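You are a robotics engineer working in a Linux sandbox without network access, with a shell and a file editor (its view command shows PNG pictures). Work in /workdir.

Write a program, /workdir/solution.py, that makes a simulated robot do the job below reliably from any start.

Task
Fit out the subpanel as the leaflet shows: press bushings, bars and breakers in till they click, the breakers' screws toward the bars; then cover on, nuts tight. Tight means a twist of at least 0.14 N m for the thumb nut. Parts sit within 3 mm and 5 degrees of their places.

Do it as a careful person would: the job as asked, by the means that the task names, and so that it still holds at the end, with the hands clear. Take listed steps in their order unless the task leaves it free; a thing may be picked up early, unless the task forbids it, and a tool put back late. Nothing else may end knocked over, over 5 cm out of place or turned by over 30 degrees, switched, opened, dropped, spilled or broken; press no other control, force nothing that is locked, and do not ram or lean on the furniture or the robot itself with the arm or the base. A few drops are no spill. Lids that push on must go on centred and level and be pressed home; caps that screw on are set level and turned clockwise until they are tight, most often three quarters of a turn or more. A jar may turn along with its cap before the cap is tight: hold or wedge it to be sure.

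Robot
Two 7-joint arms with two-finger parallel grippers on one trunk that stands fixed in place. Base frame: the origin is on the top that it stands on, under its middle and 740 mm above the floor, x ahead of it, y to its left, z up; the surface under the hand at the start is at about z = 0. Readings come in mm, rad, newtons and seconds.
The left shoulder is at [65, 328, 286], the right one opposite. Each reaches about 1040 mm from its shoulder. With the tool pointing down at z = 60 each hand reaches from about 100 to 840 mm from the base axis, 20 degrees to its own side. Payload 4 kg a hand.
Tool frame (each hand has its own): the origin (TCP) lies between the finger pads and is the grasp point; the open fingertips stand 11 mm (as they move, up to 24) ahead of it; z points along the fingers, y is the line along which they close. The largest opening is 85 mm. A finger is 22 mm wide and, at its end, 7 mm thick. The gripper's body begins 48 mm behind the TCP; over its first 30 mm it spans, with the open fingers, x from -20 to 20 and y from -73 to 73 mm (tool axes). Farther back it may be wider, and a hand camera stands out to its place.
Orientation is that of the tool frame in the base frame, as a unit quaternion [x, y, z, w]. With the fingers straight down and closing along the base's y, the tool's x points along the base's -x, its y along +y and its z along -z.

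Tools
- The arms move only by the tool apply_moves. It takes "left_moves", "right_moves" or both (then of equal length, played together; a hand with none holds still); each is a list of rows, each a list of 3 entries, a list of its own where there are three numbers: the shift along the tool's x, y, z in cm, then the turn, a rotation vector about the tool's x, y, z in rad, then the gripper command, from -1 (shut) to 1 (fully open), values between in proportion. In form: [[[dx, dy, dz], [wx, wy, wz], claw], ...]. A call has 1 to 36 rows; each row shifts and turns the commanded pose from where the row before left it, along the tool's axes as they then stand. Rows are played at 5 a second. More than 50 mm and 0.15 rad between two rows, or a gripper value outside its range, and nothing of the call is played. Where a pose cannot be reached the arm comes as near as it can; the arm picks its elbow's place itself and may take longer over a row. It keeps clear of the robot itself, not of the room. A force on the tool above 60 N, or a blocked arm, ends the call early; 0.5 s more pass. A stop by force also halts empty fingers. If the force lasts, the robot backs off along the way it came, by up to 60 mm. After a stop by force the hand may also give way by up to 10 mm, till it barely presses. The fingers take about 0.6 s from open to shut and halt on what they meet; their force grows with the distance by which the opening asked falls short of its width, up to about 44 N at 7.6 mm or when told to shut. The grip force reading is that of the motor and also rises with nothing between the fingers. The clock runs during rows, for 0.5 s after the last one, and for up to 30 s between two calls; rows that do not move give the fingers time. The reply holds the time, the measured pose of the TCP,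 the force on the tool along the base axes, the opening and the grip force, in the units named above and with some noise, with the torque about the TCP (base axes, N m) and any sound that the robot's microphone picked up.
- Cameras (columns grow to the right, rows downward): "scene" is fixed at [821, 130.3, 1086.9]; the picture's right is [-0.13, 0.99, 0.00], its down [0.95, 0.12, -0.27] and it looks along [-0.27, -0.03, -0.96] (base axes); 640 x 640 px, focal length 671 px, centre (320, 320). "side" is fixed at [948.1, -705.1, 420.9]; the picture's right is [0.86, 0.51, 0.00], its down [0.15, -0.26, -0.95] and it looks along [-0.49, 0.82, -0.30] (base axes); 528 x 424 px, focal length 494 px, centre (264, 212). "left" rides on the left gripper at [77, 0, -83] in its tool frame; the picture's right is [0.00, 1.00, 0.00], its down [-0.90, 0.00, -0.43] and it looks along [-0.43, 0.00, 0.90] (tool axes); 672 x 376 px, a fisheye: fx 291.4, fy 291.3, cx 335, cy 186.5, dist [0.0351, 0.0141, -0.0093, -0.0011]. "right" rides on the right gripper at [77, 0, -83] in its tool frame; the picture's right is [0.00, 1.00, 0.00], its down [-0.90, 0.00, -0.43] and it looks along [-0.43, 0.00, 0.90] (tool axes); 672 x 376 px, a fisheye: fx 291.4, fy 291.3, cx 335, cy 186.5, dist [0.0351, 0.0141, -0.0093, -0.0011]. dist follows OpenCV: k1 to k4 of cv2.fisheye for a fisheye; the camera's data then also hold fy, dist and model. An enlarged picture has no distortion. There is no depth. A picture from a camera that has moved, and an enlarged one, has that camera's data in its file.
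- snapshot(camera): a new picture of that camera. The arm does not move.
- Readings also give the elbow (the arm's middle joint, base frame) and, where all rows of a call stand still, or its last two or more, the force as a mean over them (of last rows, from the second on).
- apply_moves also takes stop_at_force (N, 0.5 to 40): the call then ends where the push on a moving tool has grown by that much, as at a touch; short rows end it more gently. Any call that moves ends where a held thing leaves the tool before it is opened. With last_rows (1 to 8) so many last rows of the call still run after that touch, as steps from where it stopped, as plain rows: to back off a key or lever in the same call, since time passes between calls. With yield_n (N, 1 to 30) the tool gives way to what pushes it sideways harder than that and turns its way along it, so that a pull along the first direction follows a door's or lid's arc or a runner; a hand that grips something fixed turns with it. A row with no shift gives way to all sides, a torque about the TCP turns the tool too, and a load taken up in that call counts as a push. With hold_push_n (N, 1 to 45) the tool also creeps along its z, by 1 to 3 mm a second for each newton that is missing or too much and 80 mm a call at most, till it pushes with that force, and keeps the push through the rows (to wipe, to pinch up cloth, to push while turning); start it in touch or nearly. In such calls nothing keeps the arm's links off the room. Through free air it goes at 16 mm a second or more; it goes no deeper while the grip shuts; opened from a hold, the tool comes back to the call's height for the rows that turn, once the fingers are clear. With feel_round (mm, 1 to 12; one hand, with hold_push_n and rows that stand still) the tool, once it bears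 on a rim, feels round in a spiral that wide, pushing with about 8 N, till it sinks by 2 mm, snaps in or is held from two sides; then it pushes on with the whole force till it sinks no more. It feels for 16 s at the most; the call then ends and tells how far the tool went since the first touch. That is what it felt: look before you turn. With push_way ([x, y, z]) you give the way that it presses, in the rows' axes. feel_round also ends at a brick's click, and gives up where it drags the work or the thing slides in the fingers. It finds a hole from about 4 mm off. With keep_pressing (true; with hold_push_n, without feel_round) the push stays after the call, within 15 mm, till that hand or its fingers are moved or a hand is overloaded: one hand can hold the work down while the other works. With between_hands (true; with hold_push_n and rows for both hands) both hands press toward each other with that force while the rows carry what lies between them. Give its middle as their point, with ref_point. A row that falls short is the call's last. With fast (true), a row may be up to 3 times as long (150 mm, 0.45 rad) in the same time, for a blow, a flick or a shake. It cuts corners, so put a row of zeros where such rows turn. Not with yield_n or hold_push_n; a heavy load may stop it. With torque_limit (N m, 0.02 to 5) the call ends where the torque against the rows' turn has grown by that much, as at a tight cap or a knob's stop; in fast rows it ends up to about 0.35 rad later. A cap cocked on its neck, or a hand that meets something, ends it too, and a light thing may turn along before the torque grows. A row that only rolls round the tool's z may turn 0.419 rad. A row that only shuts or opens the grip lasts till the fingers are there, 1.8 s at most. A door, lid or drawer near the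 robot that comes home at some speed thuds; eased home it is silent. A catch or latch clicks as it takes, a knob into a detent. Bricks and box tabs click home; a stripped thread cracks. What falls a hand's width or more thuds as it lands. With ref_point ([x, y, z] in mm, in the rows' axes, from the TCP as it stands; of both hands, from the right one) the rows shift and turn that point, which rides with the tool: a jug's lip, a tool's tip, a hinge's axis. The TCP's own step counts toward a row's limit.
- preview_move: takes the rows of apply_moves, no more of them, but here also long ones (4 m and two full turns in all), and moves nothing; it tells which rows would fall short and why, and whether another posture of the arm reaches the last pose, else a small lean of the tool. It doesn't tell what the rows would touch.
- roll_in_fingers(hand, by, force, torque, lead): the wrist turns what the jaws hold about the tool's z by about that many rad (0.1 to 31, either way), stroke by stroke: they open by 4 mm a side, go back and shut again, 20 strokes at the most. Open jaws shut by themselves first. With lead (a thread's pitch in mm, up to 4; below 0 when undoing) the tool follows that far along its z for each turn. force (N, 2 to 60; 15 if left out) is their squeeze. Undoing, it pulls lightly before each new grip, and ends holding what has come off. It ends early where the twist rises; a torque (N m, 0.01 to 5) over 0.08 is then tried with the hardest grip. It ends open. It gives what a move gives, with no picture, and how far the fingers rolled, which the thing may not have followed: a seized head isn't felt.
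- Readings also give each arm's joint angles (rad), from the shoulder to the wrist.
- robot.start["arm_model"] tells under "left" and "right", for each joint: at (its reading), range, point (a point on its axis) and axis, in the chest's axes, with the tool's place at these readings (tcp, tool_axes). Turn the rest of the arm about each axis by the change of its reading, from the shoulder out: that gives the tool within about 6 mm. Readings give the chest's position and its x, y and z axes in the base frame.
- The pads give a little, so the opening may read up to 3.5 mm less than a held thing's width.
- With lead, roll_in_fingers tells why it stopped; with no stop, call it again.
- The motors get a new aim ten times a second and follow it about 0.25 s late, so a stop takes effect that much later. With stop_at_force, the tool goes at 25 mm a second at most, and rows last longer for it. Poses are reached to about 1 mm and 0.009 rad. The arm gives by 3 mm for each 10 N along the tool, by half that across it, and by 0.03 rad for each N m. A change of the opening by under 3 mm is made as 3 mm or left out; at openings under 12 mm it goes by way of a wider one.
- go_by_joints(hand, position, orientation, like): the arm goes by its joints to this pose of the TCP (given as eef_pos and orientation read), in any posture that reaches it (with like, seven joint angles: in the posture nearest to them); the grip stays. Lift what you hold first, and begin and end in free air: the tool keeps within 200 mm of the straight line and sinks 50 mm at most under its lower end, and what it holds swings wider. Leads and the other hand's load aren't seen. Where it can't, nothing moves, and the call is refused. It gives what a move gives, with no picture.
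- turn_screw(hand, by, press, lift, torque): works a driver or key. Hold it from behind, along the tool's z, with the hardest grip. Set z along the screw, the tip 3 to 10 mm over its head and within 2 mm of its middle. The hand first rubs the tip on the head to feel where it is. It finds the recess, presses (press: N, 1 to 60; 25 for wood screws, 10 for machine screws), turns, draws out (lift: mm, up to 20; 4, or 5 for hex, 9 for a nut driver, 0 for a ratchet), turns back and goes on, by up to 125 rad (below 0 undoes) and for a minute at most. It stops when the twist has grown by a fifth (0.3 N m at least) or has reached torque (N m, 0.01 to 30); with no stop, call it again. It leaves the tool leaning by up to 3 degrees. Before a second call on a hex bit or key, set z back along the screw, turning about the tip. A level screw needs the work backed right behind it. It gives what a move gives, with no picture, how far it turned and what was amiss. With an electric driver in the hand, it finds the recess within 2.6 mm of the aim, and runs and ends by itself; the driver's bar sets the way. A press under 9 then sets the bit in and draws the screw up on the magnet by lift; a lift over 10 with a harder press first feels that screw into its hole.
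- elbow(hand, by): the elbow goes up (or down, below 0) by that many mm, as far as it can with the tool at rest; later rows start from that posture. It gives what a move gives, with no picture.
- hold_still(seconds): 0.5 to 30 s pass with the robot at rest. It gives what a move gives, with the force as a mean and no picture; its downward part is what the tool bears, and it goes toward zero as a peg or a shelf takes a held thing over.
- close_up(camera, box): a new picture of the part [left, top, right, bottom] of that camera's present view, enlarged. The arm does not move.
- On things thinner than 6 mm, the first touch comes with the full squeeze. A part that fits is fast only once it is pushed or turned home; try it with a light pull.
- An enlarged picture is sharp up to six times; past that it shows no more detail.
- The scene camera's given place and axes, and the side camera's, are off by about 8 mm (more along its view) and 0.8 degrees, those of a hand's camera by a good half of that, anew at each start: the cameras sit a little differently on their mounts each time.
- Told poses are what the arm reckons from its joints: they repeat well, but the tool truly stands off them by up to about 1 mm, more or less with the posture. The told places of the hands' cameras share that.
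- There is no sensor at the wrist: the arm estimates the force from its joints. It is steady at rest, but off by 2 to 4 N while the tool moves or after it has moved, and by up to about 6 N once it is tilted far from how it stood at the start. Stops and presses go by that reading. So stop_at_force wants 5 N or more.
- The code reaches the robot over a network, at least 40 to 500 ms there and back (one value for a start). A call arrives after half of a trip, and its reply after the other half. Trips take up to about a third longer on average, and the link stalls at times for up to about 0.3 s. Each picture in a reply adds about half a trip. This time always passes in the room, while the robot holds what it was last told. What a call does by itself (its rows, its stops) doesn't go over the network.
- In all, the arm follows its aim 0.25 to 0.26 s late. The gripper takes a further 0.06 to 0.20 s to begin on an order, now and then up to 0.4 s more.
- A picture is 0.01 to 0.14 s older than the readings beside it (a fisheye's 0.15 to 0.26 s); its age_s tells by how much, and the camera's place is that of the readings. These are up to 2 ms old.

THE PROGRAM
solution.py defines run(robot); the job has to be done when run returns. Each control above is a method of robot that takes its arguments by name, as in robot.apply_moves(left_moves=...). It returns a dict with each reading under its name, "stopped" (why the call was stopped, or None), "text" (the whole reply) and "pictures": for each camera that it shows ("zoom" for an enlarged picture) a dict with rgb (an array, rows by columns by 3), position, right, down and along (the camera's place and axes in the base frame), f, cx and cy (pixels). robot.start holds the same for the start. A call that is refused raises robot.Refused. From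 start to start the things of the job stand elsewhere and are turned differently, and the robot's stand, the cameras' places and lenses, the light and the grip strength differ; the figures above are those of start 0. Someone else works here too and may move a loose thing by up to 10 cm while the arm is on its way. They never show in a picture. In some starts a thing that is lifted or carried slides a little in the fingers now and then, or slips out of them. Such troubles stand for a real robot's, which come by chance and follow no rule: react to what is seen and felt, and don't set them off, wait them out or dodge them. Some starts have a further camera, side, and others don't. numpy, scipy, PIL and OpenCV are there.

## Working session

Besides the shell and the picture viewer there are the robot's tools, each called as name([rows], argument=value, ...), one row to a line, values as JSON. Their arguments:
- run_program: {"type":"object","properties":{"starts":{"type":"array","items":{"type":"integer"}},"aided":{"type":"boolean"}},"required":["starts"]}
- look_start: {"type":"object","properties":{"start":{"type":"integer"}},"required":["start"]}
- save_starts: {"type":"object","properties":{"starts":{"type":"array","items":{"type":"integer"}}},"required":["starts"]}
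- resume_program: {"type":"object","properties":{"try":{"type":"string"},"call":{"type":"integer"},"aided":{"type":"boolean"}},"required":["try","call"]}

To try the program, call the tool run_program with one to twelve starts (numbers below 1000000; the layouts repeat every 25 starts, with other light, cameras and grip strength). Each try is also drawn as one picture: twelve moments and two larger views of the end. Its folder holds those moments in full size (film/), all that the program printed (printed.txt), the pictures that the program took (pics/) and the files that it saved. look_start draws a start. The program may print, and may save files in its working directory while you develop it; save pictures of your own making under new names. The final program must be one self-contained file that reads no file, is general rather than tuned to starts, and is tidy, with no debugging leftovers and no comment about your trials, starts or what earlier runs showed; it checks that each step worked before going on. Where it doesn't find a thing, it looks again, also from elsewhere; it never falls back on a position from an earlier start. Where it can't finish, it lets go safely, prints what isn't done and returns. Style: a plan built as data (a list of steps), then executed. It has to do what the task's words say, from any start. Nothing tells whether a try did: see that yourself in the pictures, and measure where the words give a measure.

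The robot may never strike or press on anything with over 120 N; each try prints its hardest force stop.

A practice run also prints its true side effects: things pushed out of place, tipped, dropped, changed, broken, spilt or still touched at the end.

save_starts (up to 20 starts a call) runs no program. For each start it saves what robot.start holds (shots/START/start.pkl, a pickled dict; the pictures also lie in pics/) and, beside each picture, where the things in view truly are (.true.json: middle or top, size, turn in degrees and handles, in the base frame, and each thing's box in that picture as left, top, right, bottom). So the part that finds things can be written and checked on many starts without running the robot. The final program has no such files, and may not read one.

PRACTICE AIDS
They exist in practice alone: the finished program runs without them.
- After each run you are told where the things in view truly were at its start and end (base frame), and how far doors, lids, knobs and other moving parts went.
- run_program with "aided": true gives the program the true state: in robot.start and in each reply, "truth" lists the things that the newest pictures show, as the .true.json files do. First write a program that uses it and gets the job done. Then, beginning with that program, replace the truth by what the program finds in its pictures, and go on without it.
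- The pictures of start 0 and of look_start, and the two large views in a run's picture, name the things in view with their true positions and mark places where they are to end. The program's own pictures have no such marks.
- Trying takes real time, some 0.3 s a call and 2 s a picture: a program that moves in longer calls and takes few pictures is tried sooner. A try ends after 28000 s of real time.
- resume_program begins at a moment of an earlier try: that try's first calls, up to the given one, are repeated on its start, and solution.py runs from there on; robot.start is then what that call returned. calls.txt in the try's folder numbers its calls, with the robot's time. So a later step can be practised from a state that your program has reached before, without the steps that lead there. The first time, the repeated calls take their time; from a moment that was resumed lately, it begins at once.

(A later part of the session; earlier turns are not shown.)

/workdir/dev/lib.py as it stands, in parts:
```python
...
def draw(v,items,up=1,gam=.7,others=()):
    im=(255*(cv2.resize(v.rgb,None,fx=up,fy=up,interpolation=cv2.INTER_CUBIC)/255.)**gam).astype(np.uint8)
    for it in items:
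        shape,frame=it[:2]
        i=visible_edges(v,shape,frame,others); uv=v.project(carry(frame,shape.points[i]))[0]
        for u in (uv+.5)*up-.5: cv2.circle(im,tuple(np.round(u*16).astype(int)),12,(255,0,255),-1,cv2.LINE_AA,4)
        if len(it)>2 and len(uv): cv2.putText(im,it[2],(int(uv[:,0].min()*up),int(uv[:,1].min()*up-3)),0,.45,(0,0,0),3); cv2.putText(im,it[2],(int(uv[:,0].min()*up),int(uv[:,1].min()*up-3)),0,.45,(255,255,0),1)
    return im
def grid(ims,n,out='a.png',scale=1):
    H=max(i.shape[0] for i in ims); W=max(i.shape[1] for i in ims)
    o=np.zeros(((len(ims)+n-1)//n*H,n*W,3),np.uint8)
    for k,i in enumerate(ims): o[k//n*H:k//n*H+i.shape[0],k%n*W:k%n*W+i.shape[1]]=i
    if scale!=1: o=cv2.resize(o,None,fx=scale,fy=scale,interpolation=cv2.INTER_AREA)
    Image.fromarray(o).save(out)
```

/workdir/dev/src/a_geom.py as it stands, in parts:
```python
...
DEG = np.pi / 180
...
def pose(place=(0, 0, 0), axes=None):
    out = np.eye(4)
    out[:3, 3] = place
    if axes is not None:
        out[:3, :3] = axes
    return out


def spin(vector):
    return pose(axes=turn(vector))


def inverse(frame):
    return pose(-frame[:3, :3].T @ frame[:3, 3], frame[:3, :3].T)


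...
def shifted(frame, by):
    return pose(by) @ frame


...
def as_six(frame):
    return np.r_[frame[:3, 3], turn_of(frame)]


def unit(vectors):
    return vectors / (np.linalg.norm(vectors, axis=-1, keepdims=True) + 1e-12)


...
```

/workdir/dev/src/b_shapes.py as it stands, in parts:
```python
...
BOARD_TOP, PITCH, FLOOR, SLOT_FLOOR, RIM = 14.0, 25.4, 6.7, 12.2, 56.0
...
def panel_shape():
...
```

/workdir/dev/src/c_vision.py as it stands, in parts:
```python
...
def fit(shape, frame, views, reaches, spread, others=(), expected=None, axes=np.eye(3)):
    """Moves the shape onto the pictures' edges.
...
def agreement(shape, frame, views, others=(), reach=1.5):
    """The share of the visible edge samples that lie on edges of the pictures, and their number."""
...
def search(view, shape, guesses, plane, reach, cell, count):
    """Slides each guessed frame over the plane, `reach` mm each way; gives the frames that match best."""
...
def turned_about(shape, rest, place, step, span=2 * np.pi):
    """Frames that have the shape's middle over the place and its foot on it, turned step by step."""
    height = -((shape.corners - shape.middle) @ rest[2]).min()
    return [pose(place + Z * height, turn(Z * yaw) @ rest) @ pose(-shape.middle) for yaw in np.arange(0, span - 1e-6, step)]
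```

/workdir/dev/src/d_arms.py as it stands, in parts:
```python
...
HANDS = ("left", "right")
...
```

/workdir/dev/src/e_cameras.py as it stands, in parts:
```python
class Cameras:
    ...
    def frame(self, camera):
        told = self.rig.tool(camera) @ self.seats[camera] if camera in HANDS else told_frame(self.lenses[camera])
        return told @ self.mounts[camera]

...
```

run_program(starts=[1,2,5,12], aided=true)

```text
start 1: the program ran to its end; ended at 68 s after 33 calls; force stops 0; side effects: none; picture: runs/010_start1/film.png
truly, at the start (base frame, mm): subpanel cover middle [606.0, -175.0, 36.0], turned -135.0 degrees; cable bushing middle [656.0, 22.0, 22.0], turned -87.0 degrees; cable bushing middle [703.0, -33.0, 22.0], turned 50.0 degrees; cable bushing middle [472.0, 123.0, 22.0], turned -147.0 degrees; neutral terminal bar middle [392.0, 258.0, 25.0], turned 135.0 degrees; ground terminal bar middle [251.0, 375.0, 7.0], turned 24.0 degrees; double breaker middle [166.0, 173.0, 47.0], turned 135.0 degrees; grey single breaker middle [223.0, 117.0, 47.0], turned 135.0 degrees; black single breaker middle [272.0, 244.0, 47.0], turned 135.0 degrees; black single breaker middle [262.0, 78.0, 47.0], turned 135.0 degrees; white single breaker middle [350.0, 166.0, 47.0], turned 135.0 degrees; grey single breaker middle [207.0, 310.0, 23.0], turned 135.0 degrees; black single breaker middle [311.0, 205.0, 47.0], turned 135.0 degrees; thumb nut middle [518.0, 149.0, 20.0], turned 131.0 degrees; thumb nut middle [448.0, 203.0, 20.0], turned 135.0 degrees; subpanel box middle [414.0, -11.0, 49.0], turned 135.0 degrees
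truly, at the end (base frame, mm): subpanel cover middle [606.0, -175.0, 36.0], turned -135.0 degrees; cable bushing middle [656.0, 22.0, 22.0], turned -87.0 degrees; cable bushing middle [703.0, -33.0, 22.0], turned 50.0 degrees; cable bushing middle [472.0, 123.0, 22.0], turned -147.0 degrees; neutral terminal bar middle [392.0, 258.0, 25.0], turned 135.0 degrees; ground terminal bar middle [251.0, 375.0, 7.0], turned 24.0 degrees; double breaker middle [166.0, 173.0, 47.0], turned 135.0 degrees; grey single breaker middle [223.0, 117.0, 47.0], turned 135.0 degrees; black single breaker middle [272.0, 244.0, 47.0], turned 135.0 degrees; black single breaker middle [262.0, 78.0, 47.0], turned 135.0 degrees; white single breaker middle [350.0, 166.0, 47.0], turned 135.0 degrees; grey single breaker middle [207.0, 310.0, 23.0], turned 135.0 degrees; black single breaker middle [311.0, 205.0, 47.0], turned 135.0 degrees; thumb nut middle [518.0, 149.0, 20.0], turned 131.0 degrees; thumb nut middle [448.0, 203.0, 20.0], turned 135.0 degrees
start 1185.3251614570618
11 parked [ 0.01  0.1  -0.4 ] [ 0.23  0.28 -0.16] F [ 1.2 -1.1  0.5] w 85.3  
[-1.14  0.28 -0.01  1.39  0.01  1.47  0.  ]
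18 parked [ 0.34 -0.58  0.5 ] [-0.1   0.06  0.  ] F [-2.  -0.4  0.1] w 85.3  
[-0.45  0.38  1.03  1.41 -0.32  1.53  0.33]
scene (np.float64(0.944352788225837), 1008)
left (np.float64(0.0), 0)
left (np.float64(0.0), 0)
  elbow [ 0.55  0.4  -0.36  1.78  0.21  0.79  0.39]
left (np.float64(0.0), 0)
left [ 0.69 -0.47 -4.55  0.   -2.96  3.15] [413.24  -9.47  13.82   1.5    3.73 134.89] [[0.1, -0.2, -0.2], [0.1, 0.4, 0.4], [-0.2, -0.2, -0.2]]
right (np.float64(0.0), 0)
right (np.float64(0.0), 0)
right (np.float64(0.0), 0)
right [-2.36  1.02 -4.46  1.87 -0.14  0.06] [412.63  -9.88  14.02   1.56   3.84 135.11] [[-0.0, 0.1, -0.0], [0.1, -0.0, 0.2], [-0.1, -0.0, -0.1]]
scene [-2.23 -1.03 -2.85 13.18  4.75  1.64]
end 1287.2234222888947 65.2

start 2: the program crashed; ended at 60 s after 24 calls; force stops 0; side effects: none; picture: runs/010_start2/film.png
truly, at the start (base frame, mm): subpanel cover middle [285.0, -146.0, 36.0], turned 135.0 degrees; cable bushing middle [499.0, -174.0, 22.0], turned -77.0 degrees; cable bushing middle [656.0, -1.0, 22.0], turned -36.0 degrees; cable bushing middle [410.0, -244.0, 22.0], turned -30.0 degrees; neutral terminal bar middle [743.0, 60.0, 21.0], turned -178.0 degrees; ground terminal bar middle [804.0, 169.0, 21.0], turned -161.0 degrees; double breaker middle [633.0, 294.0, 47.0], turned 45.0 degrees; grey single breaker middle [555.0, 350.0, 21.0], turned 135.0 degrees; black single breaker middle [760.0, 275.0, 21.0], turned 45.0 degrees; black single breaker middle [537.0, 198.0, 47.0], turned 45.0 degrees; white single breaker middle [599.0, 119.0, 26.0], turned 50.0 degrees; grey single breaker middle [685.0, 338.0, 21.0], turned 45.0 degrees; black single breaker middle [697.0, 193.0, 26.0], turned -111.0 degrees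; thumb nut middle [549.0, -45.0, 20.0], turned -62.0 degrees; thumb nut middle [598.0, -18.0, 20.0], turned -19.0 degrees; leaflet middle [273.0, 219.0, 133.0], turned 44.0 degrees
truly, at the end (base frame, mm): subpanel cover middle [285.0, -146.0, 36.0], turned 135.0 degrees; cable bushing middle [499.0, -174.0, 22.0], turned -77.0 degrees; cable bushing middle [656.0, -1.0, 22.0], turned -36.0 degrees; cable bushing middle [410.0, -244.0, 22.0], turned -30.0 degrees; neutral terminal bar middle [743.0, 60.0, 21.0], turned -178.0 degrees; ground terminal bar middle [804.0, 169.0, 21.0], turned -161.0 degrees; double breaker middle [633.0, 294.0, 47.0], turned 45.0 degrees; grey single breaker middle [555.0, 350.0, 21.0], turned 135.0 degrees; black single breaker middle [760.0, 275.0, 21.0], turned 45.0 degrees; black single breaker middle [537.0, 198.0, 47.0], turned 45.0 degrees; white single breaker middle [599.0, 119.0, 26.0], turned 50.0 degrees; grey single breaker middle [685.0, 338.0, 21.0], turned 45.0 degrees; black single breaker middle [697.0, 193.0, 26.0], turned -111.0 degrees; thumb nut middle [549.0, -45.0, 20.0], turned -62.0 degrees; thumb nut middle [598.0, -18.0, 20.0], turned -19.0 degrees; subpanel box middle [449.0, 46.0, 49.0], turned 45.0 degrees
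start 1186.077898979187
10 parked [ 0.21  0.26 -0.2 ] [-0.03  0.25  0.09] F [0.9 0.9 0.8] w 85.3  
[-1.1   0.28  0.04  1.39 -0.01  1.48  0.01]
18 parked [ 0.34 -1.21 -0.2 ] [ 0.04 -0.16  0.16] F [ 1.   0.3 -0.4] w 85.3  
[-0.61  0.33  0.76  1.4  -0.23  1.5   0.23]
scene (np.float64(0.9551377570556686), 1067)
left (np.float64(0.0), 0)
left (np.float64(0.0), 0)
  elbow [ 0.45  0.41 -0.34  1.76  0.19  0.85  0.51]
left (np.float64(0.0), 0)
left [ 2.43  1.3  -2.76  1.81 -1.73  3.81] [447.75  45.79  13.82   2.55   2.04  43.91] [[0.6, 0.6, 0.0], [-1.4, -0.1, -0.0], [0.7, -0.4, -0.1]]
right (np.float64(0.0), 0)
right (np.float64(0.0), 0)
right (np.float64(0.0), 0)
Traceback (most recent call last):
  File "solution.py", line 761, in run
    Ps.append(c.align(h,ss)); print(h,as_six(c.mounts[h])*[1,1,1,1e3,1e3,1e3],as_six(Ps[-1])*[1,1,1,1e3,1e3,1/DEG],[as_six(inverse(Ps[-1])@t@c.mounts[h]@inverse(t)@s)[:3].round(1).tolist() for t,s in ss])
              ~~~~~~~^^^^^^
  File "solution.py", line 700, in align
    raise Trouble(f"the {hand} camera's pictures of the panel disagree")
<run_path>.Trouble: the right camera's pictures of the panel disagree

start 5: the program crashed; ended at 33 s after 15 calls; force stops 0; side effects: none; picture: runs/010_start5/film.png
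truly, at the start (base frame, mm): subpanel cover middle [250.0, -182.0, 36.0], turned 135.0 degrees; cable bushing middle [587.0, -3.0, 22.0], turned 5.0 degrees; cable bushing middle [537.0, -149.0, 22.0], turned -65.0 degrees; cable bushing middle [529.0, -73.0, 22.0], turned -90.0 degrees; neutral terminal bar middle [743.0, 108.0, 21.0], turned -134.0 degrees; ground terminal bar middle [841.0, 112.0, 11.0], turned -89.0 degrees; double breaker middle [584.0, 266.0, 39.0], turned -39.0 degrees; grey single breaker middle [508.0, 232.0, 26.0], turned -166.0 degrees; black single breaker middle [752.0, 241.0, 12.0], turned 59.0 degrees; black single breaker middle [502.0, 163.0, 47.0], turned 45.0 degrees; white single breaker middle [648.0, 68.0, 26.0], turned 36.0 degrees; grey single breaker middle [695.0, 211.0, 26.0], turned -116.0 degrees; black single breaker middle [566.0, 168.0, 26.0], turned -70.0 degrees; thumb nut middle [475.0, -127.0, 20.0], turned 53.0 degrees; thumb nut middle [646.0, -19.0, 20.0], turned 102.0 degrees; leaflet middle [292.0, 243.0, 133.0], turned 45.0 degrees
truly, at the end (base frame, mm): subpanel cover middle [250.0, -182.0, 36.0], turned 135.0 degrees; cable bushing middle [587.0, -3.0, 22.0], turned 5.0 degrees; cable bushing middle [537.0, -149.0, 22.0], turned -65.0 degrees; cable bushing middle [529.0, -73.0, 22.0], turned -90.0 degrees; neutral terminal bar middle [743.0, 108.0, 21.0], turned -134.0 degrees; ground terminal bar middle [841.0, 112.0, 11.0], turned -89.0 degrees; double breaker middle [584.0, 266.0, 39.0], turned -39.0 degrees; grey single breaker middle [508.0, 232.0, 26.0], turned -166.0 degrees; black single breaker middle [752.0, 241.0, 12.0], turned 59.0 degrees; black single breaker middle [502.0,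 163.0, 47.0], turned 45.0 degrees; white single breaker middle [648.0, 68.0, 26.0], turned 36.0 degrees; grey single breaker middle [695.0, 211.0, 26.0], turned -116.0 degrees; black single breaker middle [566.0, 168.0, 26.0], turned -70.0 degrees; thumb nut middle [475.0, -127.0, 20.0], turned 53.0 degrees; thumb nut middle [646.0, -19.0, 20.0], turned 102.0 degrees; subpanel box middle [414.0, 11.0, 49.0], turned 45.0 degrees
start 1184.210881471634
8 parked [-0.49  0.96 -0.1 ] [-0.1  -0.06  0.35] F [-0.4  0.4  1.3] w 85.1  
[-1.01  0.28  0.18  1.39 -0.05  1.48  0.05]
16 parked [-0.06 -0.11  0.  ] [ 0.13 -0.22 -0.09] F [-0.6  0.4 -0.5] w 85.1  
[-0.76  0.3   0.54  1.4  -0.16  1.49  0.15]
scene (np.float64(0.9531813461128328), 1021)
left (np.float64(0.0), 0)
left (np.float64(0.0), 0)
  elbow [ 0.61  0.46 -0.34  1.65  0.19  0.98  0.75]
left (np.float64(0.0), 0)
Traceback (most recent call last):
  File "solution.py", line 761, in run
    Ps.append(c.align(h,ss)); print(h,as_six(c.mounts[h])*[1,1,1,1e3,1e3,1e3],as_six(Ps[-1])*[1,1,1,1e3,1e3,1/DEG],[as_six(inverse(Ps[-1])@t@c.mounts[h]@inverse(t)@s)[:3].round(1).tolist() for t,s in ss])
              ~~~~~~~^^^^^^
  File "solution.py", line 700, in align
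    raise Trouble(f"the {hand} camera's pictures of the panel disagree")
<run_path>.Trouble: the left camera's pictures of the panel disagree

start 12: the program crashed; ended at 39 s after 15 calls; force stops 0; side effects: none; picture: runs/010_start12/film.png
truly, at the start (base frame, mm): subpanel cover middle [606.0, -175.0, 36.0], turned -135.0 degrees; cable bushing middle [636.0, 28.0, 22.0], turned 108.0 degrees; cable bushing middle [566.0, 85.0, 22.0], turned 135.0 degrees; cable bushing middle [523.0, 127.0, 22.0], turned 135.0 degrees; neutral terminal bar middle [368.0, 278.0, 21.0], turned 61.0 degrees; ground terminal bar middle [277.0, 303.0, 21.0], turned 51.0 degrees; double breaker middle [149.0, 149.0, 39.0], turned -7.0 degrees; grey single breaker middle [223.0, 117.0, 47.0], turned 135.0 degrees; black single breaker middle [156.0, 279.0, 21.0], turned 135.0 degrees; black single breaker middle [239.0, 64.0, 26.0], turned -17.0 degrees; white single breaker middle [350.0, 153.0, 26.0], turned 142.0 degrees; grey single breaker middle [214.0, 330.0, 22.0], turned 135.0 degrees; black single breaker middle [219.0, 243.0, 26.0], turned -52.0 degrees; thumb nut middle [515.0, 77.0, 20.0], turned 101.0 degrees; thumb nut middle [424.0, 199.0, 20.0], turned -88.0 degrees; leaflet middle [265.0, -226.0, 133.0], turned 134.0 degrees
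truly, at the end (base frame, mm): subpanel cover middle [606.0, -175.0, 36.0], turned -135.0 degrees; cable bushing middle [636.0, 28.0, 22.0], turned 108.0 degrees; cable bushing middle [566.0, 85.0, 22.0], turned 135.0 degrees; cable bushing middle [523.0, 127.0, 22.0], turned 135.0 degrees; neutral terminal bar middle [368.0, 278.0, 21.0], turned 61.0 degrees; ground terminal bar middle [277.0, 303.0, 21.0], turned 51.0 degrees; double breaker middle [149.0, 149.0, 39.0], turned -7.0 degrees; grey single breaker middle [223.0, 117.0, 47.0], turned 135.0 degrees; black single breaker middle [156.0, 279.0, 21.0], turned 135.0 degrees; black single breaker middle [239.0, 64.0, 26.0], turned -17.0 degrees; white single breaker middle [350.0, 153.0, 26.0], turned 142.0 degrees; grey single breaker middle [214.0, 330.0, 22.0], turned 135.0 degrees; black single breaker middle [219.0, 243.0, 26.0], turned -52.0 degrees; thumb nut middle [515.0, 77.0, 20.0], turned 101.0 degrees; thumb nut middle [424.0, 199.0, 20.0], turned -88.0 degrees; subpanel box middle [414.0, -11.0, 49.0], turned 135.0 degrees
start 1184.7565100193024
no route
10 parked [-0.39 -0.    0.2 ] [ 0.    0.   -0.07] F [ 0.2 -0.7 -0.7] w 85.2  
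[-1.17  0.28 -0.04  1.38  0.01  1.48 -0.01]
18 parked [-1.36  0.92  0.5 ] [ 0.06  0.1  -0.09] F [-1.   1.1 -1.7] w 85.2  
[-0.55  0.34  0.86  1.41 -0.25  1.51  0.26]
scene (np.float64(0.9438008224505364), 1054)
left (np.float64(0.0), 0)
left (np.float64(0.0), 0)
  elbow [ 0.58  0.41 -0.32  1.77  0.2   0.8   0.39]
left (np.float64(0.0), 0)
Traceback (most recent call last):
  File "solution.py", line 761, in run
    Ps.append(c.align(h,ss)); print(h,as_six(c.mounts[h])*[1,1,1,1e3,1e3,1e3],as_six(Ps[-1])*[1,1,1,1e3,1e3,1/DEG],[as_six(inverse(Ps[-1])@t@c.mounts[h]@inverse(t)@s)[:3].round(1).tolist() for t,s in ss])
              ~~~~~~~^^^^^^
  File "solution.py", line 700, in align
    raise Trouble(f"the {hand} camera's pictures of the panel disagree")
<run_path>.Trouble: the left camera's pictures of the panel disagree
```

run_program(starts=[1,2,3,4,5,12], aided=true)

```text
start 1: the program crashed; ended at 59 s after 24 calls; force stops 0; side effects: none; picture: runs/011_start1/film.png
truly, at the start (base frame, mm): subpanel cover middle [606.0, -175.0, 36.0], turned -135.0 degrees; cable bushing middle [656.0, 22.0, 22.0], turned -87.0 degrees; cable bushing middle [703.0, -33.0, 22.0], turned 50.0 degrees; cable bushing middle [472.0, 123.0, 22.0], turned -147.0 degrees; neutral terminal bar middle [392.0, 258.0, 25.0], turned 135.0 degrees; ground terminal bar middle [251.0, 375.0, 7.0], turned 24.0 degrees; double breaker middle [166.0, 173.0, 47.0], turned 135.0 degrees; grey single breaker middle [223.0, 117.0, 47.0], turned 135.0 degrees; black single breaker middle [272.0, 244.0, 47.0], turned 135.0 degrees; black single breaker middle [262.0, 78.0, 47.0], turned 135.0 degrees; white single breaker middle [350.0, 166.0, 47.0], turned 135.0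 degrees; grey single breaker middle [207.0, 310.0, 23.0], turned 135.0 degrees; black single breaker middle [311.0, 205.0, 47.0], turned 135.0 degrees; thumb nut middle [518.0, 149.0, 20.0], turned 131.0 degrees; thumb nut middle [448.0, 203.0, 20.0], turned 135.0 degrees; subpanel box middle [414.0, -11.0, 49.0], turned 135.0 degrees
truly, at the end (base frame, mm): subpanel cover middle [606.0, -175.0, 36.0], turned -135.0 degrees; cable bushing middle [656.0, 22.0, 22.0], turned -87.0 degrees; cable bushing middle [703.0, -33.0, 22.0], turned 50.0 degrees; cable bushing middle [472.0, 123.0, 22.0], turned -147.0 degrees; neutral terminal bar middle [392.0, 258.0, 25.0], turned 135.0 degrees; ground terminal bar middle [251.0, 375.0, 7.0], turned 24.0 degrees; double breaker middle [166.0, 173.0, 47.0], turned 135.0 degrees; grey single breaker middle [223.0, 117.0, 47.0], turned 135.0 degrees; black single breaker middle [272.0, 244.0, 47.0], turned 135.0 degrees; black single breaker middle [262.0, 78.0, 47.0], turned 135.0 degrees; white single breaker middle [350.0, 166.0, 47.0], turned 135.0 degrees; grey single breaker middle [207.0, 310.0, 23.0], turned 135.0 degrees; black single breaker middle [311.0, 205.0, 47.0], turned 135.0 degrees; thumb nut middle [518.0, 149.0, 20.0], turned 131.0 degrees; thumb nut middle [448.0, 203.0, 20.0], turned 135.0 degrees; subpanel box middle [414.0, -11.0, 49.0], turned 135.0 degrees
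Traceback (most recent call last):
  File "solution.py", line 765, in run
    Ps.append(c.align(h,ss)); print(h,as_six(c.mounts[h])*[1,1,1,1e3,1e3,1e3],as_six(Ps[-1])*[1,1,1,1e3,1e3,1/DEG],[as_six(inverse(Ps[-1])@t@c.mounts[h]@inverse(t)@s)[:3].round(1).tolist() for t,s in ss])
              ~~~~~~~^^^^^^
  File "solution.py", line 703, in align
    raise Trouble(f"the {hand} camera's pictures of the panel disagree")
<run_path>.Trouble: the right camera's pictures of the panel disagree

start 2: the program crashed; ended at 36 s after 15 calls; force stops 0; side effects: none; picture: runs/011_start2/film.png
truly, at the start (base frame, mm): subpanel cover middle [285.0, -146.0, 36.0], turned 135.0 degrees; cable bushing middle [499.0, -174.0, 22.0], turned -77.0 degrees; cable bushing middle [656.0, -1.0, 22.0], turned -36.0 degrees; cable bushing middle [410.0, -244.0, 22.0], turned -30.0 degrees; neutral terminal bar middle [743.0, 60.0, 21.0], turned -178.0 degrees; ground terminal bar middle [804.0, 169.0, 21.0], turned -161.0 degrees; double breaker middle [633.0, 294.0, 47.0], turned 45.0 degrees; grey single breaker middle [555.0, 350.0, 21.0], turned 135.0 degrees; black single breaker middle [760.0, 275.0, 21.0], turned 45.0 degrees; black single breaker middle [537.0, 198.0, 47.0], turned 45.0 degrees; white single breaker middle [599.0, 119.0, 26.0], turned 50.0 degrees; grey single breaker middle [685.0, 338.0, 21.0], turned 45.0 degrees; black single breaker middle [697.0, 193.0, 26.0], turned -111.0 degrees; thumb nut middle [549.0, -45.0, 20.0], turned -62.0 degrees; thumb nut middle [598.0, -18.0, 20.0], turned -19.0 degrees; leaflet middle [273.0, 219.0, 133.0], turned 44.0 degrees
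truly, at the end (base frame, mm): subpanel cover middle [285.0, -146.0, 36.0], turned 135.0 degrees; cable bushing middle [499.0, -174.0, 22.0], turned -77.0 degrees; cable bushing middle [656.0, -1.0, 22.0], turned -36.0 degrees; cable bushing middle [410.0, -244.0, 22.0], turned -30.0 degrees; neutral terminal bar middle [743.0, 60.0, 21.0], turned -178.0 degrees; ground terminal bar middle [804.0, 169.0, 21.0], turned -161.0 degrees; double breaker middle [633.0, 294.0, 47.0], turned 45.0 degrees; grey single breaker middle [555.0, 350.0, 21.0], turned 135.0 degrees; black single breaker middle [760.0, 275.0, 21.0], turned 45.0 degrees; black single breaker middle [537.0, 198.0, 47.0], turned 45.0 degrees; white single breaker middle [599.0, 119.0, 26.0], turned 50.0 degrees; grey single breaker middle [685.0, 338.0, 21.0], turned 45.0 degrees; black single breaker middle [697.0, 193.0, 26.0], turned -111.0 degrees; thumb nut middle [549.0, -45.0, 20.0], turned -62.0 degrees; thumb nut middle [598.0, -18.0, 20.0], turned -19.0 degrees; subpanel box middle [449.0, 46.0, 49.0], turned 45.0 degrees
Traceback (most recent call last):
  File "solution.py", line 765, in run
    Ps.append(c.align(h,ss)); print(h,as_six(c.mounts[h])*[1,1,1,1e3,1e3,1e3],as_six(Ps[-1])*[1,1,1,1e3,1e3,1/DEG],[as_six(inverse(Ps[-1])@t@c.mounts[h]@inverse(t)@s)[:3].round(1).tolist() for t,s in ss])
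              ~~~~~~~^^^^^^
  File "solution.py", line 703, in align
    raise Trouble(f"the {hand} camera's pictures of the panel disagree")
<run_path>.Trouble: the left camera's pictures of the panel disagree

start 3: the program ran to its end; ended at 116 s after 60 calls; force stops 0; side effects: none; picture: runs/011_start3/film.png
truly, at the start (base frame, mm): subpanel cover middle [455.0, -202.0, 36.0], turned -180.0 degrees; cable bushing middle [633.0, -112.0, 22.0], turned 122.0 degrees; cable bushing middle [610.0, 10.0, 22.0], turned 90.0 degrees; cable bushing middle [629.0, -169.0, 22.0], turned -143.0 degrees; neutral terminal bar middle [572.0, 81.0, 21.0], turned 77.0 degrees; ground terminal bar middle [669.0, 335.0, 7.0], turned -93.0 degrees; double breaker middle [390.0, 355.0, 47.0], turned 90.0 degrees; grey single breaker middle [390.0, 275.0, 47.0], turned 90.0 degrees; black single breaker middle [514.0, 369.0, 47.0], turned -91.0 degrees; black single breaker middle [390.0, 220.0, 47.0], turned 90.0 degrees; white single breaker middle [515.0, 220.0, 47.0], turned 90.0 degrees; grey single breaker middle [522.0, 427.0, 22.0], turned 90.0 degrees; black single breaker middle [430.0, 453.0, 12.0], turned 102.0 degrees; thumb nut middle [571.0, 291.0, 20.0], turned 57.0 degrees; thumb nut middle [569.0, 9.0, 20.0], turned -156.0 degrees; subpanel box middle [435.0, 50.0, 49.0], turned 90.0 degrees
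truly, at the end (base frame, mm): subpanel cover middle [455.0, -202.0, 36.0], turned -180.0 degrees; cable bushing middle [633.0, -112.0, 22.0], turned 122.0 degrees; cable bushing middle [610.0, 10.0, 22.0], turned 90.0 degrees; cable bushing middle [629.0, -169.0, 22.0], turned -143.0 degrees; neutral terminal bar middle [572.0, 81.0, 21.0], turned 77.0 degrees; ground terminal bar middle [669.0, 335.0, 7.0], turned -93.0 degrees; double breaker middle [390.0, 355.0, 47.0], turned 90.0 degrees; grey single breaker middle [390.0, 275.0, 47.0], turned 90.0 degrees; black single breaker middle [514.0, 369.0, 47.0], turned -91.0 degrees; black single breaker middle [390.0, 220.0, 47.0], turned 90.0 degrees; white single breaker middle [515.0, 220.0, 47.0], turned 90.0 degrees; grey single breaker middle [522.0, 427.0, 22.0], turned 90.0 degrees; black single breaker middle [430.0, 453.0, 12.0], turned 102.0 degrees; thumb nut middle [571.0, 291.0, 20.0], turned 57.0 degrees; thumb nut middle [569.0, 9.0, 20.0], turned -156.0 degrees; subpanel box middle [435.0, 50.0, 49.0], turned 90.0 degrees

start 4: the program ran to its end; ended at 100 s after 59 calls; force stops 0; side effects: none; picture: runs/011_start4/film.png
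truly, at the start (base frame, mm): subpanel cover middle [455.0, -202.0, 36.0], turned 180.0 degrees; cable bushing middle [573.0, -39.0, 22.0], turned -95.0 degrees; cable bushing middle [597.0, 120.0, 22.0], turned -180.0 degrees; cable bushing middle [618.0, 32.0, 22.0], turned 64.0 degrees; neutral terminal bar middle [630.0, 336.0, 21.0], turned 169.0 degrees; ground terminal bar middle [665.0, 421.0, 7.0], turned 180.0 degrees; double breaker middle [390.0, 355.0, 47.0], turned 90.0 degrees; grey single breaker middle [419.0, 226.0, 26.0], turned 74.0 degrees; black single breaker middle [427.0, 439.0, 19.0], turned 75.0 degrees; black single breaker middle [292.0, 322.0, 21.0], turned 180.0 degrees; white single breaker middle [515.0, 220.0, 47.0], turned 90.0 degrees; grey single breaker middle [501.0, 432.0, 21.0], turned 90.0 degrees; black single breaker middle [512.0, 321.0, 26.0], turned -74.0 degrees; thumb nut middle [628.0, -30.0, 20.0], turned 2.0 degrees; thumb nut middle [610.0, 177.0, 20.0], turned 90.0 degrees; leaflet middle [177.0, 24.0, 133.0], turned 92.0 degrees
truly, at the end (base frame, mm): subpanel cover middle [455.0, -202.0, 36.0], turned 180.0 degrees; cable bushing middle [573.0, -39.0, 22.0], turned -95.0 degrees; cable bushing middle [597.0, 120.0, 22.0], turned -180.0 degrees; cable bushing middle [618.0, 32.0, 22.0], turned 64.0 degrees; neutral terminal bar middle [630.0, 336.0, 21.0], turned 169.0 degrees; ground terminal bar middle [665.0, 421.0, 7.0], turned 180.0 degrees; double breaker middle [390.0, 355.0, 47.0], turned 90.0 degrees; grey single breaker middle [419.0, 226.0, 26.0], turned 74.0 degrees; black single breaker middle [427.0, 439.0, 19.0], turned 75.0 degrees; black single breaker middle [292.0, 322.0, 21.0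], turned 180.0 degrees; white single breaker middle [515.0, 220.0, 47.0], turned 90.0 degrees; grey single breaker middle [501.0, 432.0, 21.0], turned 90.0 degrees; black single breaker middle [512.0, 321.0, 26.0], turned -74.0 degrees; thumb nut middle [628.0, -30.0, 20.0], turned 2.0 degrees; thumb nut middle [610.0, 177.0, 20.0], turned 90.0 degrees; subpanel box middle [435.0, 50.0, 49.0], turned 90.0 degrees

start 5: the program crashed; ended at 33 s after 15 calls; force stops 0; side effects: none; picture: runs/011_start5/film.png
truly, at the start (base frame, mm): subpanel cover middle [250.0, -182.0, 36.0], turned 135.0 degrees; cable bushing middle [587.0, -3.0, 22.0], turned 5.0 degrees; cable bushing middle [537.0, -149.0, 22.0], turned -65.0 degrees; cable bushing middle [529.0, -73.0, 22.0], turned -90.0 degrees; neutral terminal bar middle [743.0, 108.0, 21.0], turned -134.0 degrees; ground terminal bar middle [841.0, 112.0, 11.0], turned -89.0 degrees; double breaker middle [584.0, 266.0, 39.0], turned -39.0 degrees; grey single breaker middle [508.0, 232.0, 26.0], turned -166.0 degrees; black single breaker middle [752.0, 241.0, 12.0], turned 59.0 degrees; black single breaker middle [502.0, 163.0, 47.0], turned 45.0 degrees; white single breaker middle [648.0, 68.0, 26.0], turned 36.0 degrees; grey single breaker middle [695.0, 211.0, 26.0], turned -116.0 degrees; black single breaker middle [566.0, 168.0, 26.0], turned -70.0 degrees; thumb nut middle [475.0, -127.0, 20.0], turned 53.0 degrees; thumb nut middle [646.0, -19.0, 20.0], turned 102.0 degrees; leaflet middle [292.0, 243.0, 133.0], turned 45.0 degrees
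truly, at the end (base frame, mm): subpanel cover middle [250.0, -182.0, 36.0], turned 135.0 degrees; cable bushing middle [587.0, -3.0, 22.0], turned 5.0 degrees; cable bushing middle [537.0, -149.0, 22.0], turned -65.0 degrees; cable bushing middle [529.0, -73.0, 22.0], turned -90.0 degrees; neutral terminal bar middle [743.0, 108.0, 21.0], turned -134.0 degrees; ground terminal bar middle [841.0, 112.0, 11.0], turned -89.0 degrees; double breaker middle [584.0, 266.0, 39.0], turned -39.0 degrees; grey single breaker middle [508.0, 232.0, 26.0], turned -166.0 degrees; black single breaker middle [752.0, 241.0, 12.0], turned 59.0 degrees; black single breaker middle [502.0, 163.0, 47.0], turned 45.0 degrees; white single breaker middle [648.0, 68.0, 26.0], turned 36.0 degrees; grey single breaker middle [695.0, 211.0, 26.0], turned -116.0 degrees; black single breaker middle [566.0, 168.0, 26.0], turned -70.0 degrees; thumb nut middle [475.0, -127.0, 20.0], turned 53.0 degrees; thumb nut middle [646.0, -19.0, 20.0], turned 102.0 degrees; subpanel box middle [414.0, 11.0, 49.0], turned 45.0 degrees
Traceback (most recent call last):
  File "solution.py", line 765, in run
    Ps.append(c.align(h,ss)); print(h,as_six(c.mounts[h])*[1,1,1,1e3,1e3,1e3],as_six(Ps[-1])*[1,1,1,1e3,1e3,1/DEG],[as_six(inverse(Ps[-1])@t@c.mounts[h]@inverse(t)@s)[:3].round(1).tolist() for t,s in ss])
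              ~~~~~~~^^^^^^
  File "solution.py", line 703, in align
    raise Trouble(f"the {hand} camera's pictures of the panel disagree")
<run_path>.Trouble: the left camera's pictures of the panel disagree

start 12: the program ran to its end; ended at 121 s after 57 calls; force stops 0; side effects: none; picture: runs/011_start12/film.png
truly, at the start (base frame, mm): subpanel cover middle [606.0, -175.0, 36.0], turned -135.0 degrees; cable bushing middle [636.0, 28.0, 22.0], turned 108.0 degrees; cable bushing middle [566.0, 85.0, 22.0], turned 135.0 degrees; cable bushing middle [523.0, 127.0, 22.0], turned 135.0 degrees; neutral terminal bar middle [368.0, 278.0, 21.0], turned 61.0 degrees; ground terminal bar middle [277.0, 303.0, 21.0], turned 51.0 degrees; double breaker middle [149.0, 149.0, 39.0], turned -7.0 degrees; grey single breaker middle [223.0, 117.0, 47.0], turned 135.0 degrees; black single breaker middle [156.0, 279.0, 21.0], turned 135.0 degrees; black single breaker middle [239.0, 64.0, 26.0], turned -17.0 degrees; white single breaker middle [350.0, 153.0, 26.0], turned 142.0 degrees; grey single breaker middle [214.0, 330.0, 22.0], turned 135.0 degrees; black single breaker middle [219.0, 243.0, 26.0], turned -52.0 degrees; thumb nut middle [515.0, 77.0, 20.0], turned 101.0 degrees; thumb nut middle [424.0, 199.0, 20.0], turned -88.0 degrees; leaflet middle [265.0, -226.0, 133.0], turned 134.0 degrees
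truly, at the end (base frame, mm): subpanel cover middle [606.0, -175.0, 36.0], turned -135.0 degrees; cable bushing middle [636.0, 28.0, 22.0], turned 108.0 degrees; cable bushing middle [566.0, 85.0, 22.0], turned 135.0 degrees; cable bushing middle [523.0, 127.0, 22.0], turned 135.0 degrees; neutral terminal bar middle [368.0, 278.0, 21.0], turned 61.0 degrees; ground terminal bar middle [277.0, 303.0, 21.0], turned 51.0 degrees; double breaker middle [149.0, 149.0, 39.0], turned -7.0 degrees; grey single breaker middle [223.0, 117.0, 47.0], turned 135.0 degrees; black single breaker middle [156.0, 279.0, 21.0], turned 135.0 degrees; black single breaker middle [239.0, 64.0, 26.0], turned -17.0 degrees; white single breaker middle [350.0, 153.0, 26.0], turned 142.0 degrees; grey single breaker middle [214.0, 330.0, 22.0], turned 135.0 degrees; black single breaker middle [219.0, 243.0, 26.0], turned -52.0 degrees; thumb nut middle [515.0, 77.0, 20.0], turned 101.0 degrees; thumb nut middle [424.0, 199.0, 20.0], turned -88.0 degrees; subpanel box middle [414.0, -11.0, 49.0], turned 135.0 degrees
truly, parts that move: flat sample box wall top turns from 90 (shut) to 0 (open) degrees: -0 at the start, -0 to -0 on the way, -0 at the end; flat sample box left front ear turns from 90 (shut) to 0 (open) degrees: -0 at the start, -0 to -0 on the way, -0 at the end
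```

```bash
cd /workdir/runs; for i in 1 2 3 5 12; do echo == $i; grep -v parked 011_start$i/log.txt | sed 's/np.float64//' | cut -c1-175 | grep -v "^\[" | grep -v "breaker\|bar \|nut\|bush"; done; grep "breaker\|bar \|nut\|bush\|cover" 011_start12/log.txt | cut -c1-110
```

```text
== 1
start 1359.900691986084
scene ((0.9443560160645391), 1008)
left ((0.6570861847268712), 966)
left ((0.898917427748341), 747)
  elbow [ 0.56  0.4  -0.35  1.79  0.21  0.79  0.38]
left ((0.8461243780887174), 952)
left [ 1.04 -1.87 -5.23 -6.48 -3.48  1.87] [412.57  -8.94  13.51   1.12  -4.61 134.9 ] [[-0.0, -0.1, 0.9], [0.1, 0.1, -0.6], [-0.1, 0.0, -0.5]]
right ((0.5932529605333299), 964)
right ((0.604265379360516), 775)
right ((0.595210587974352), 920)
== 2
start 1384.4735524654388
scene ((0.9551329106956771), 1067)
left ((0.4843925491559951), 933)
left ((0.47891830073990355), 880)
  elbow [ 0.45  0.41 -0.34  1.76  0.19  0.85  0.51]
left ((0.5255329302067328), 981)
== 3
start 1358.519577741623
  elbow [-0.65  0.27 -0.9   1.51  0.21  1.46  2.89]
scene ((0.9301663077031279), 1054)
left ((0.892339802523884), 1074)
left ((0.9078750397132259), 914)
  elbow [ 0.58  0.46 -0.23  1.64  0.14  0.94  0.68]
left ((0.8881621692392258), 915)
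left [-2.1   1.02 -2.35 -0.92  3.51 -5.1 ] [435.24  51.62  13.94   0.61   0.24  89.56] [[0.2, -0.0, -0.1], [-0.2, 0.1, -0.2], [0.0, -0.1, 0.2]]
right ((0.8178266071618715), 863)
right ((0.6385702352779381), 1051)
right ((0.9034275921267232), 967)
right [ 5.87  3.02  4.16  3.82 -7.17 20.12] [435.23  50.23  13.78   4.31   4.45  88.24] [[0.2, -0.1, -0.2], [-0.3, -0.2, -0.6], [0.1, 0.3, 0.7]]
scene [-13.8   -2.01   7.25   8.84  23.82  20.89]
116 subpanel cover 0 -59 [ 0.07 -1.81  0.3 ] [ 0.17 -0.19 -0.12] F [ 0.2  0.2 -0.9] w 85.1  
end 1556.4508862495422 115.6
== 5
start 1358.5284023284912
scene ((0.9531849781974584), 1021)
left ((0.5077791348392288), 973)
left ((0.5493975855278436), 773)
  elbow [ 0.62  0.46 -0.31  1.65  0.18  0.98  0.76]
left ((0.36256645200822485), 959)
== 12
start 1359.8523964881897
no route
scene ((0.9437894524204644), 1054)
left ((0.8784495377511046), 980)
left ((0.9151108171662214), 777)
  elbow [ 0.57  0.41 -0.34  1.76  0.21  0.8   0.38]
left ((0.9003929416875254), 970)
left [-5.7   2.2  -4.31 -1.39 -3.53 -7.99] [414.53 -11.63  13.77  -0.98  -0.95 134.94] [[-0.0, 0.0, 0.3], [0.0, -0.1, -0.2], [0.0, 0.1, -0.1]]
right ((0.6119848200822324), 927)
right ((0.5771643701090436), 809)
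right ((0.5480355348919627), 921)
right [-4.    1.37 -6.15  4.01  6.04 24.76] [411.94 -11.05  14.5    0.31   8.3  133.92] [[-0.0, 0.2, 1.0], [0.2, -0.3, -0.1], [-0.2, 0.1, -0.8]]
scene [-6.16 -2.33 -5.94 -3.99  0.71 10.08]
no route
120 subpanel cover 0 -59 [ 0.42 -1.92  2.09] [ 0.13  0.32 -0.1 ] F [ 1.1 -0.6 -1.1] w 85.2  
end 1571.9679899215698 120.0
no view {'name': 'black single breaker', 'centre': [156.0, 279.0, 21.0], 'size': [25.0, 72.0, 65.0], 'yaw': 13
78 grey single breaker -15 -27 [-1.51 -1.19 -0.04] [ 0.15  0.22 -0.27] F [ 0.  -1.  -1.2] w 85.2  
80 ground terminal bar -15 0 [0.02 1.54 0.96] [-0.01 -0.27  0.17] F [-0.1 -1.  -0.2] w 85.2  
84 black single breaker -15 -58 [-0.3  -0.16  0.65] [-0.06 -0.01 -0.34] F [ 0.9 -1.2  0.3] w 85.2  
87 double breaker -15 37 [ 0.87 -0.17  0.24] [-0.31  0.07  0.37] F [ 0.1 -0.8 -0.8] w 85.2  
91 neutral terminal bar 0 49 [ 0.39 -0.64  0.17] [0.18 0.19 0.05] F [ 0.  -0.5  0.1] w 85.2  
95 grey single breaker 0 12 [-0.54  0.33  0.37] [ 0.11 -0.04 -0.11] F [-0.4  0.2  0.3] w 85.2  
97 black single breaker 0 27 [-0.17 -0.03 -0.43] [-0.08  0.14 -0.2 ] F [-1.3  0.6  0.7] w 85.2  
100 white single breaker 0 5 [0.33 0.85 0.97] [-0.03 -0.11  0.15] F [-0.1 -0.6 -0.1] w 85.2  
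104 thumb nut 0 52 [-0.88 -0.25 -0.23] [-0.02  0.11 -0.17] F [ 0.2 -0.4  0.3] w 85.2  
106 cable bushing 0 37 [0.62 1.16 0.87] [ 0.36 -0.2   0.21] F [-0.6 -0.4 -0.3] w 85.2  
120 subpanel cover 0 -59 [ 0.42 -1.92  2.09] [ 0.13  0.32 -0.1 ] F [ 1.1 -0.6 -1.1] w 85.2  
```

```bash
cd /workdir/dev; cat > t4.py <<'EOF'
from lib import *
S=panel_shape(); ims=[]
for i in (1,2,5,12,3):
    M={k:np.eye(4) for k in('scene',)+HANDS}
    R=records(f'../runs/011_start{i}/data.pkl'); v=view_of(R[0],M)
    m=np.array([450,0,BOARD_TOP])
    out=[fit(S,F,[v],[8,6,5,4,3,3,2],[30,30,15,.01,.01,.2]) for sc,F in search(v,S,turned_about(S,np.eye(3),m,4*DEG),pose(m+Z*25),300,3,6)]
    P=max(out,key=lambda F:agreement(S,F,[v],reach=3)[0])
    for d in R[1:]:
        if not d['name'].startswith('panel') or d['cam']=='scene': continue
        v=view_of(d,M)
        F0=search(v,S,[P@spin(Z*a*DEG) for a in(-3,-1.5,0,1.5,3)],shifted(P,Z*20),45,1.5,1)[0][1]
        F=fit(S,F0,[v],[5,4,3,3,2,2,1.5,1,1],[30,30,30,.03,.03,.1]); a=agreement(S,F,[v])[0]
        F2=fit(S,F0,[v],[8,8,8,6,6,6,5,5,5,4,4,4,3,3,2,2,1.5,1,1],[30,30,30,.03,.03,.1]); a2=agreement(S,F2,[v])[0]
        ray=unit(F0[:3,3]-v.frame[:3,3])
        a3=[agreement(S,fit(S,shifted(F0,ray*k),[v],[5,4,3,3,2,2,1.5,1,1],[30,30,30,.03,.03,.1]),[v])[0] for k in(-12,-6,6,12)]
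        print(i,d['cam'],np.array([a,a2]),np.array(a3),as_six(inverse(F0)@F2)*[1,1,1,1e3,1e3,1e3])
        if a<.6 and len(ims)<3: ims.append(draw(v,[(S,F)]))
grid(ims,3)
EOF
python t4.py
```

```text
1 left [0.66 0.82] [0.46 0.56 0.82 0.47] [  1.5    0.82  -1.69 -10.12   5.55   0.5 ]
1 left [0.9 0.9] [0.51 0.56 0.9  0.56] [ 0.44 -0.34 -1.95 -5.66 -2.17 -1.2 ]
1 left [0.85 0.85] [0.44 0.65 0.59 0.47] [ 0.71  0.47 -1.4  -3.23 -2.53  1.77]
1 right [0.59 0.57] [0.91 0.91 0.34 0.34] [ -0.69  -0.31   3.25  12.34 -14.31  -3.38]
1 right [0.6  0.94] [0.93 0.94 0.55 0.3 ] [ -1.33  -1.18   9.02 -10.58  -1.19  -3.03]
1 right [0.6  0.91] [0.64 0.61 0.41 0.24] [ 1.62 -2.97  9.21 -8.91 -1.08 -6.08]
2 left [0.48 0.54] [0.64 0.47 0.25 0.22] [ 3.39 -2.2   5.08 -6.71 -3.07  6.49]
2 left [0.48 0.92] [0.63 0.49 0.28 0.23] [ 2.52 -0.39 12.27 -5.95 -6.01 10.63]
2 left [0.53 0.59] [0.62 0.69 0.34 0.32] [  1.02  -1.23   4.85   4.52 -25.55   6.27]
5 left [0.51 0.87] [0.33 0.29 0.87 0.87] [ -2.34  -0.31  -8.81 -16.66  15.46  -1.19]
5 left [0.55 0.92] [0.37 0.37 0.92 0.92] [  0.17   0.33  -8.07 -12.63  21.27  -1.07]
5 left [0.36 0.43] [0.33 0.32 0.37 0.42] [  1.7   -0.58   1.58 -80.38  45.49   4.93]
12 left [0.88 0.88] [0.52 0.57 0.54 0.47] [ 0.67  0.52  0.54 -6.23 12.64 19.09]
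12 left [0.92 0.92] [0.54 0.83 0.54 0.52] [-1.14 -0.63  0.48 -4.75  4.44 -9.62]
12 left [0.9 0.9] [0.42 0.64 0.5  0.49] [ 0.01  0.2   0.   -2.87 -1.21 -5.72]
12 right [0.61 0.62] [0.92 0.92 0.45 0.31] [ -0.35   0.26   1.19  11.7  -14.52   4.87]
12 right [0.58 0.93] [0.62 0.93 0.56 0.31] [-0.46 -0.71  6.87 -7.12  3.11  1.93]
12 right [0.55 0.9 ] [0.51 0.9  0.46 0.3 ] [ 1.42 -1.32  7.43 -9.47  3.27  1.7 ]
3 left [0.89 0.9 ] [0.32 0.41 0.89 0.54] [ -0.23   1.86  -2.81 -14.93 -14.83 -23.41]
3 left [0.91 0.91] [0.4  0.53 0.91 0.55] [  0.25  -0.45  -2.74 -20.27 -17.38   2.37]
3 left [0.89 0.89] [0.45 0.55 0.89 0.56] [  2.3   -0.9   -2.6  -14.49 -11.77   4.07]
3 right [0.82 0.92] [0.57 0.92 0.46 0.39] [ -0.24  -2.34   4.13 -21.77 -17.87 -19.54]
3 right [0.64 0.93] [0.62 0.93 0.51 0.29] [  0.85  -0.35   5.31  -9.94 -26.42   8.53]
3 right [0.9 0.9] [0.58 0.9  0.56 0.3 ] [  0.74  -0.25   3.11  -2.42 -17.18   5.97]
```

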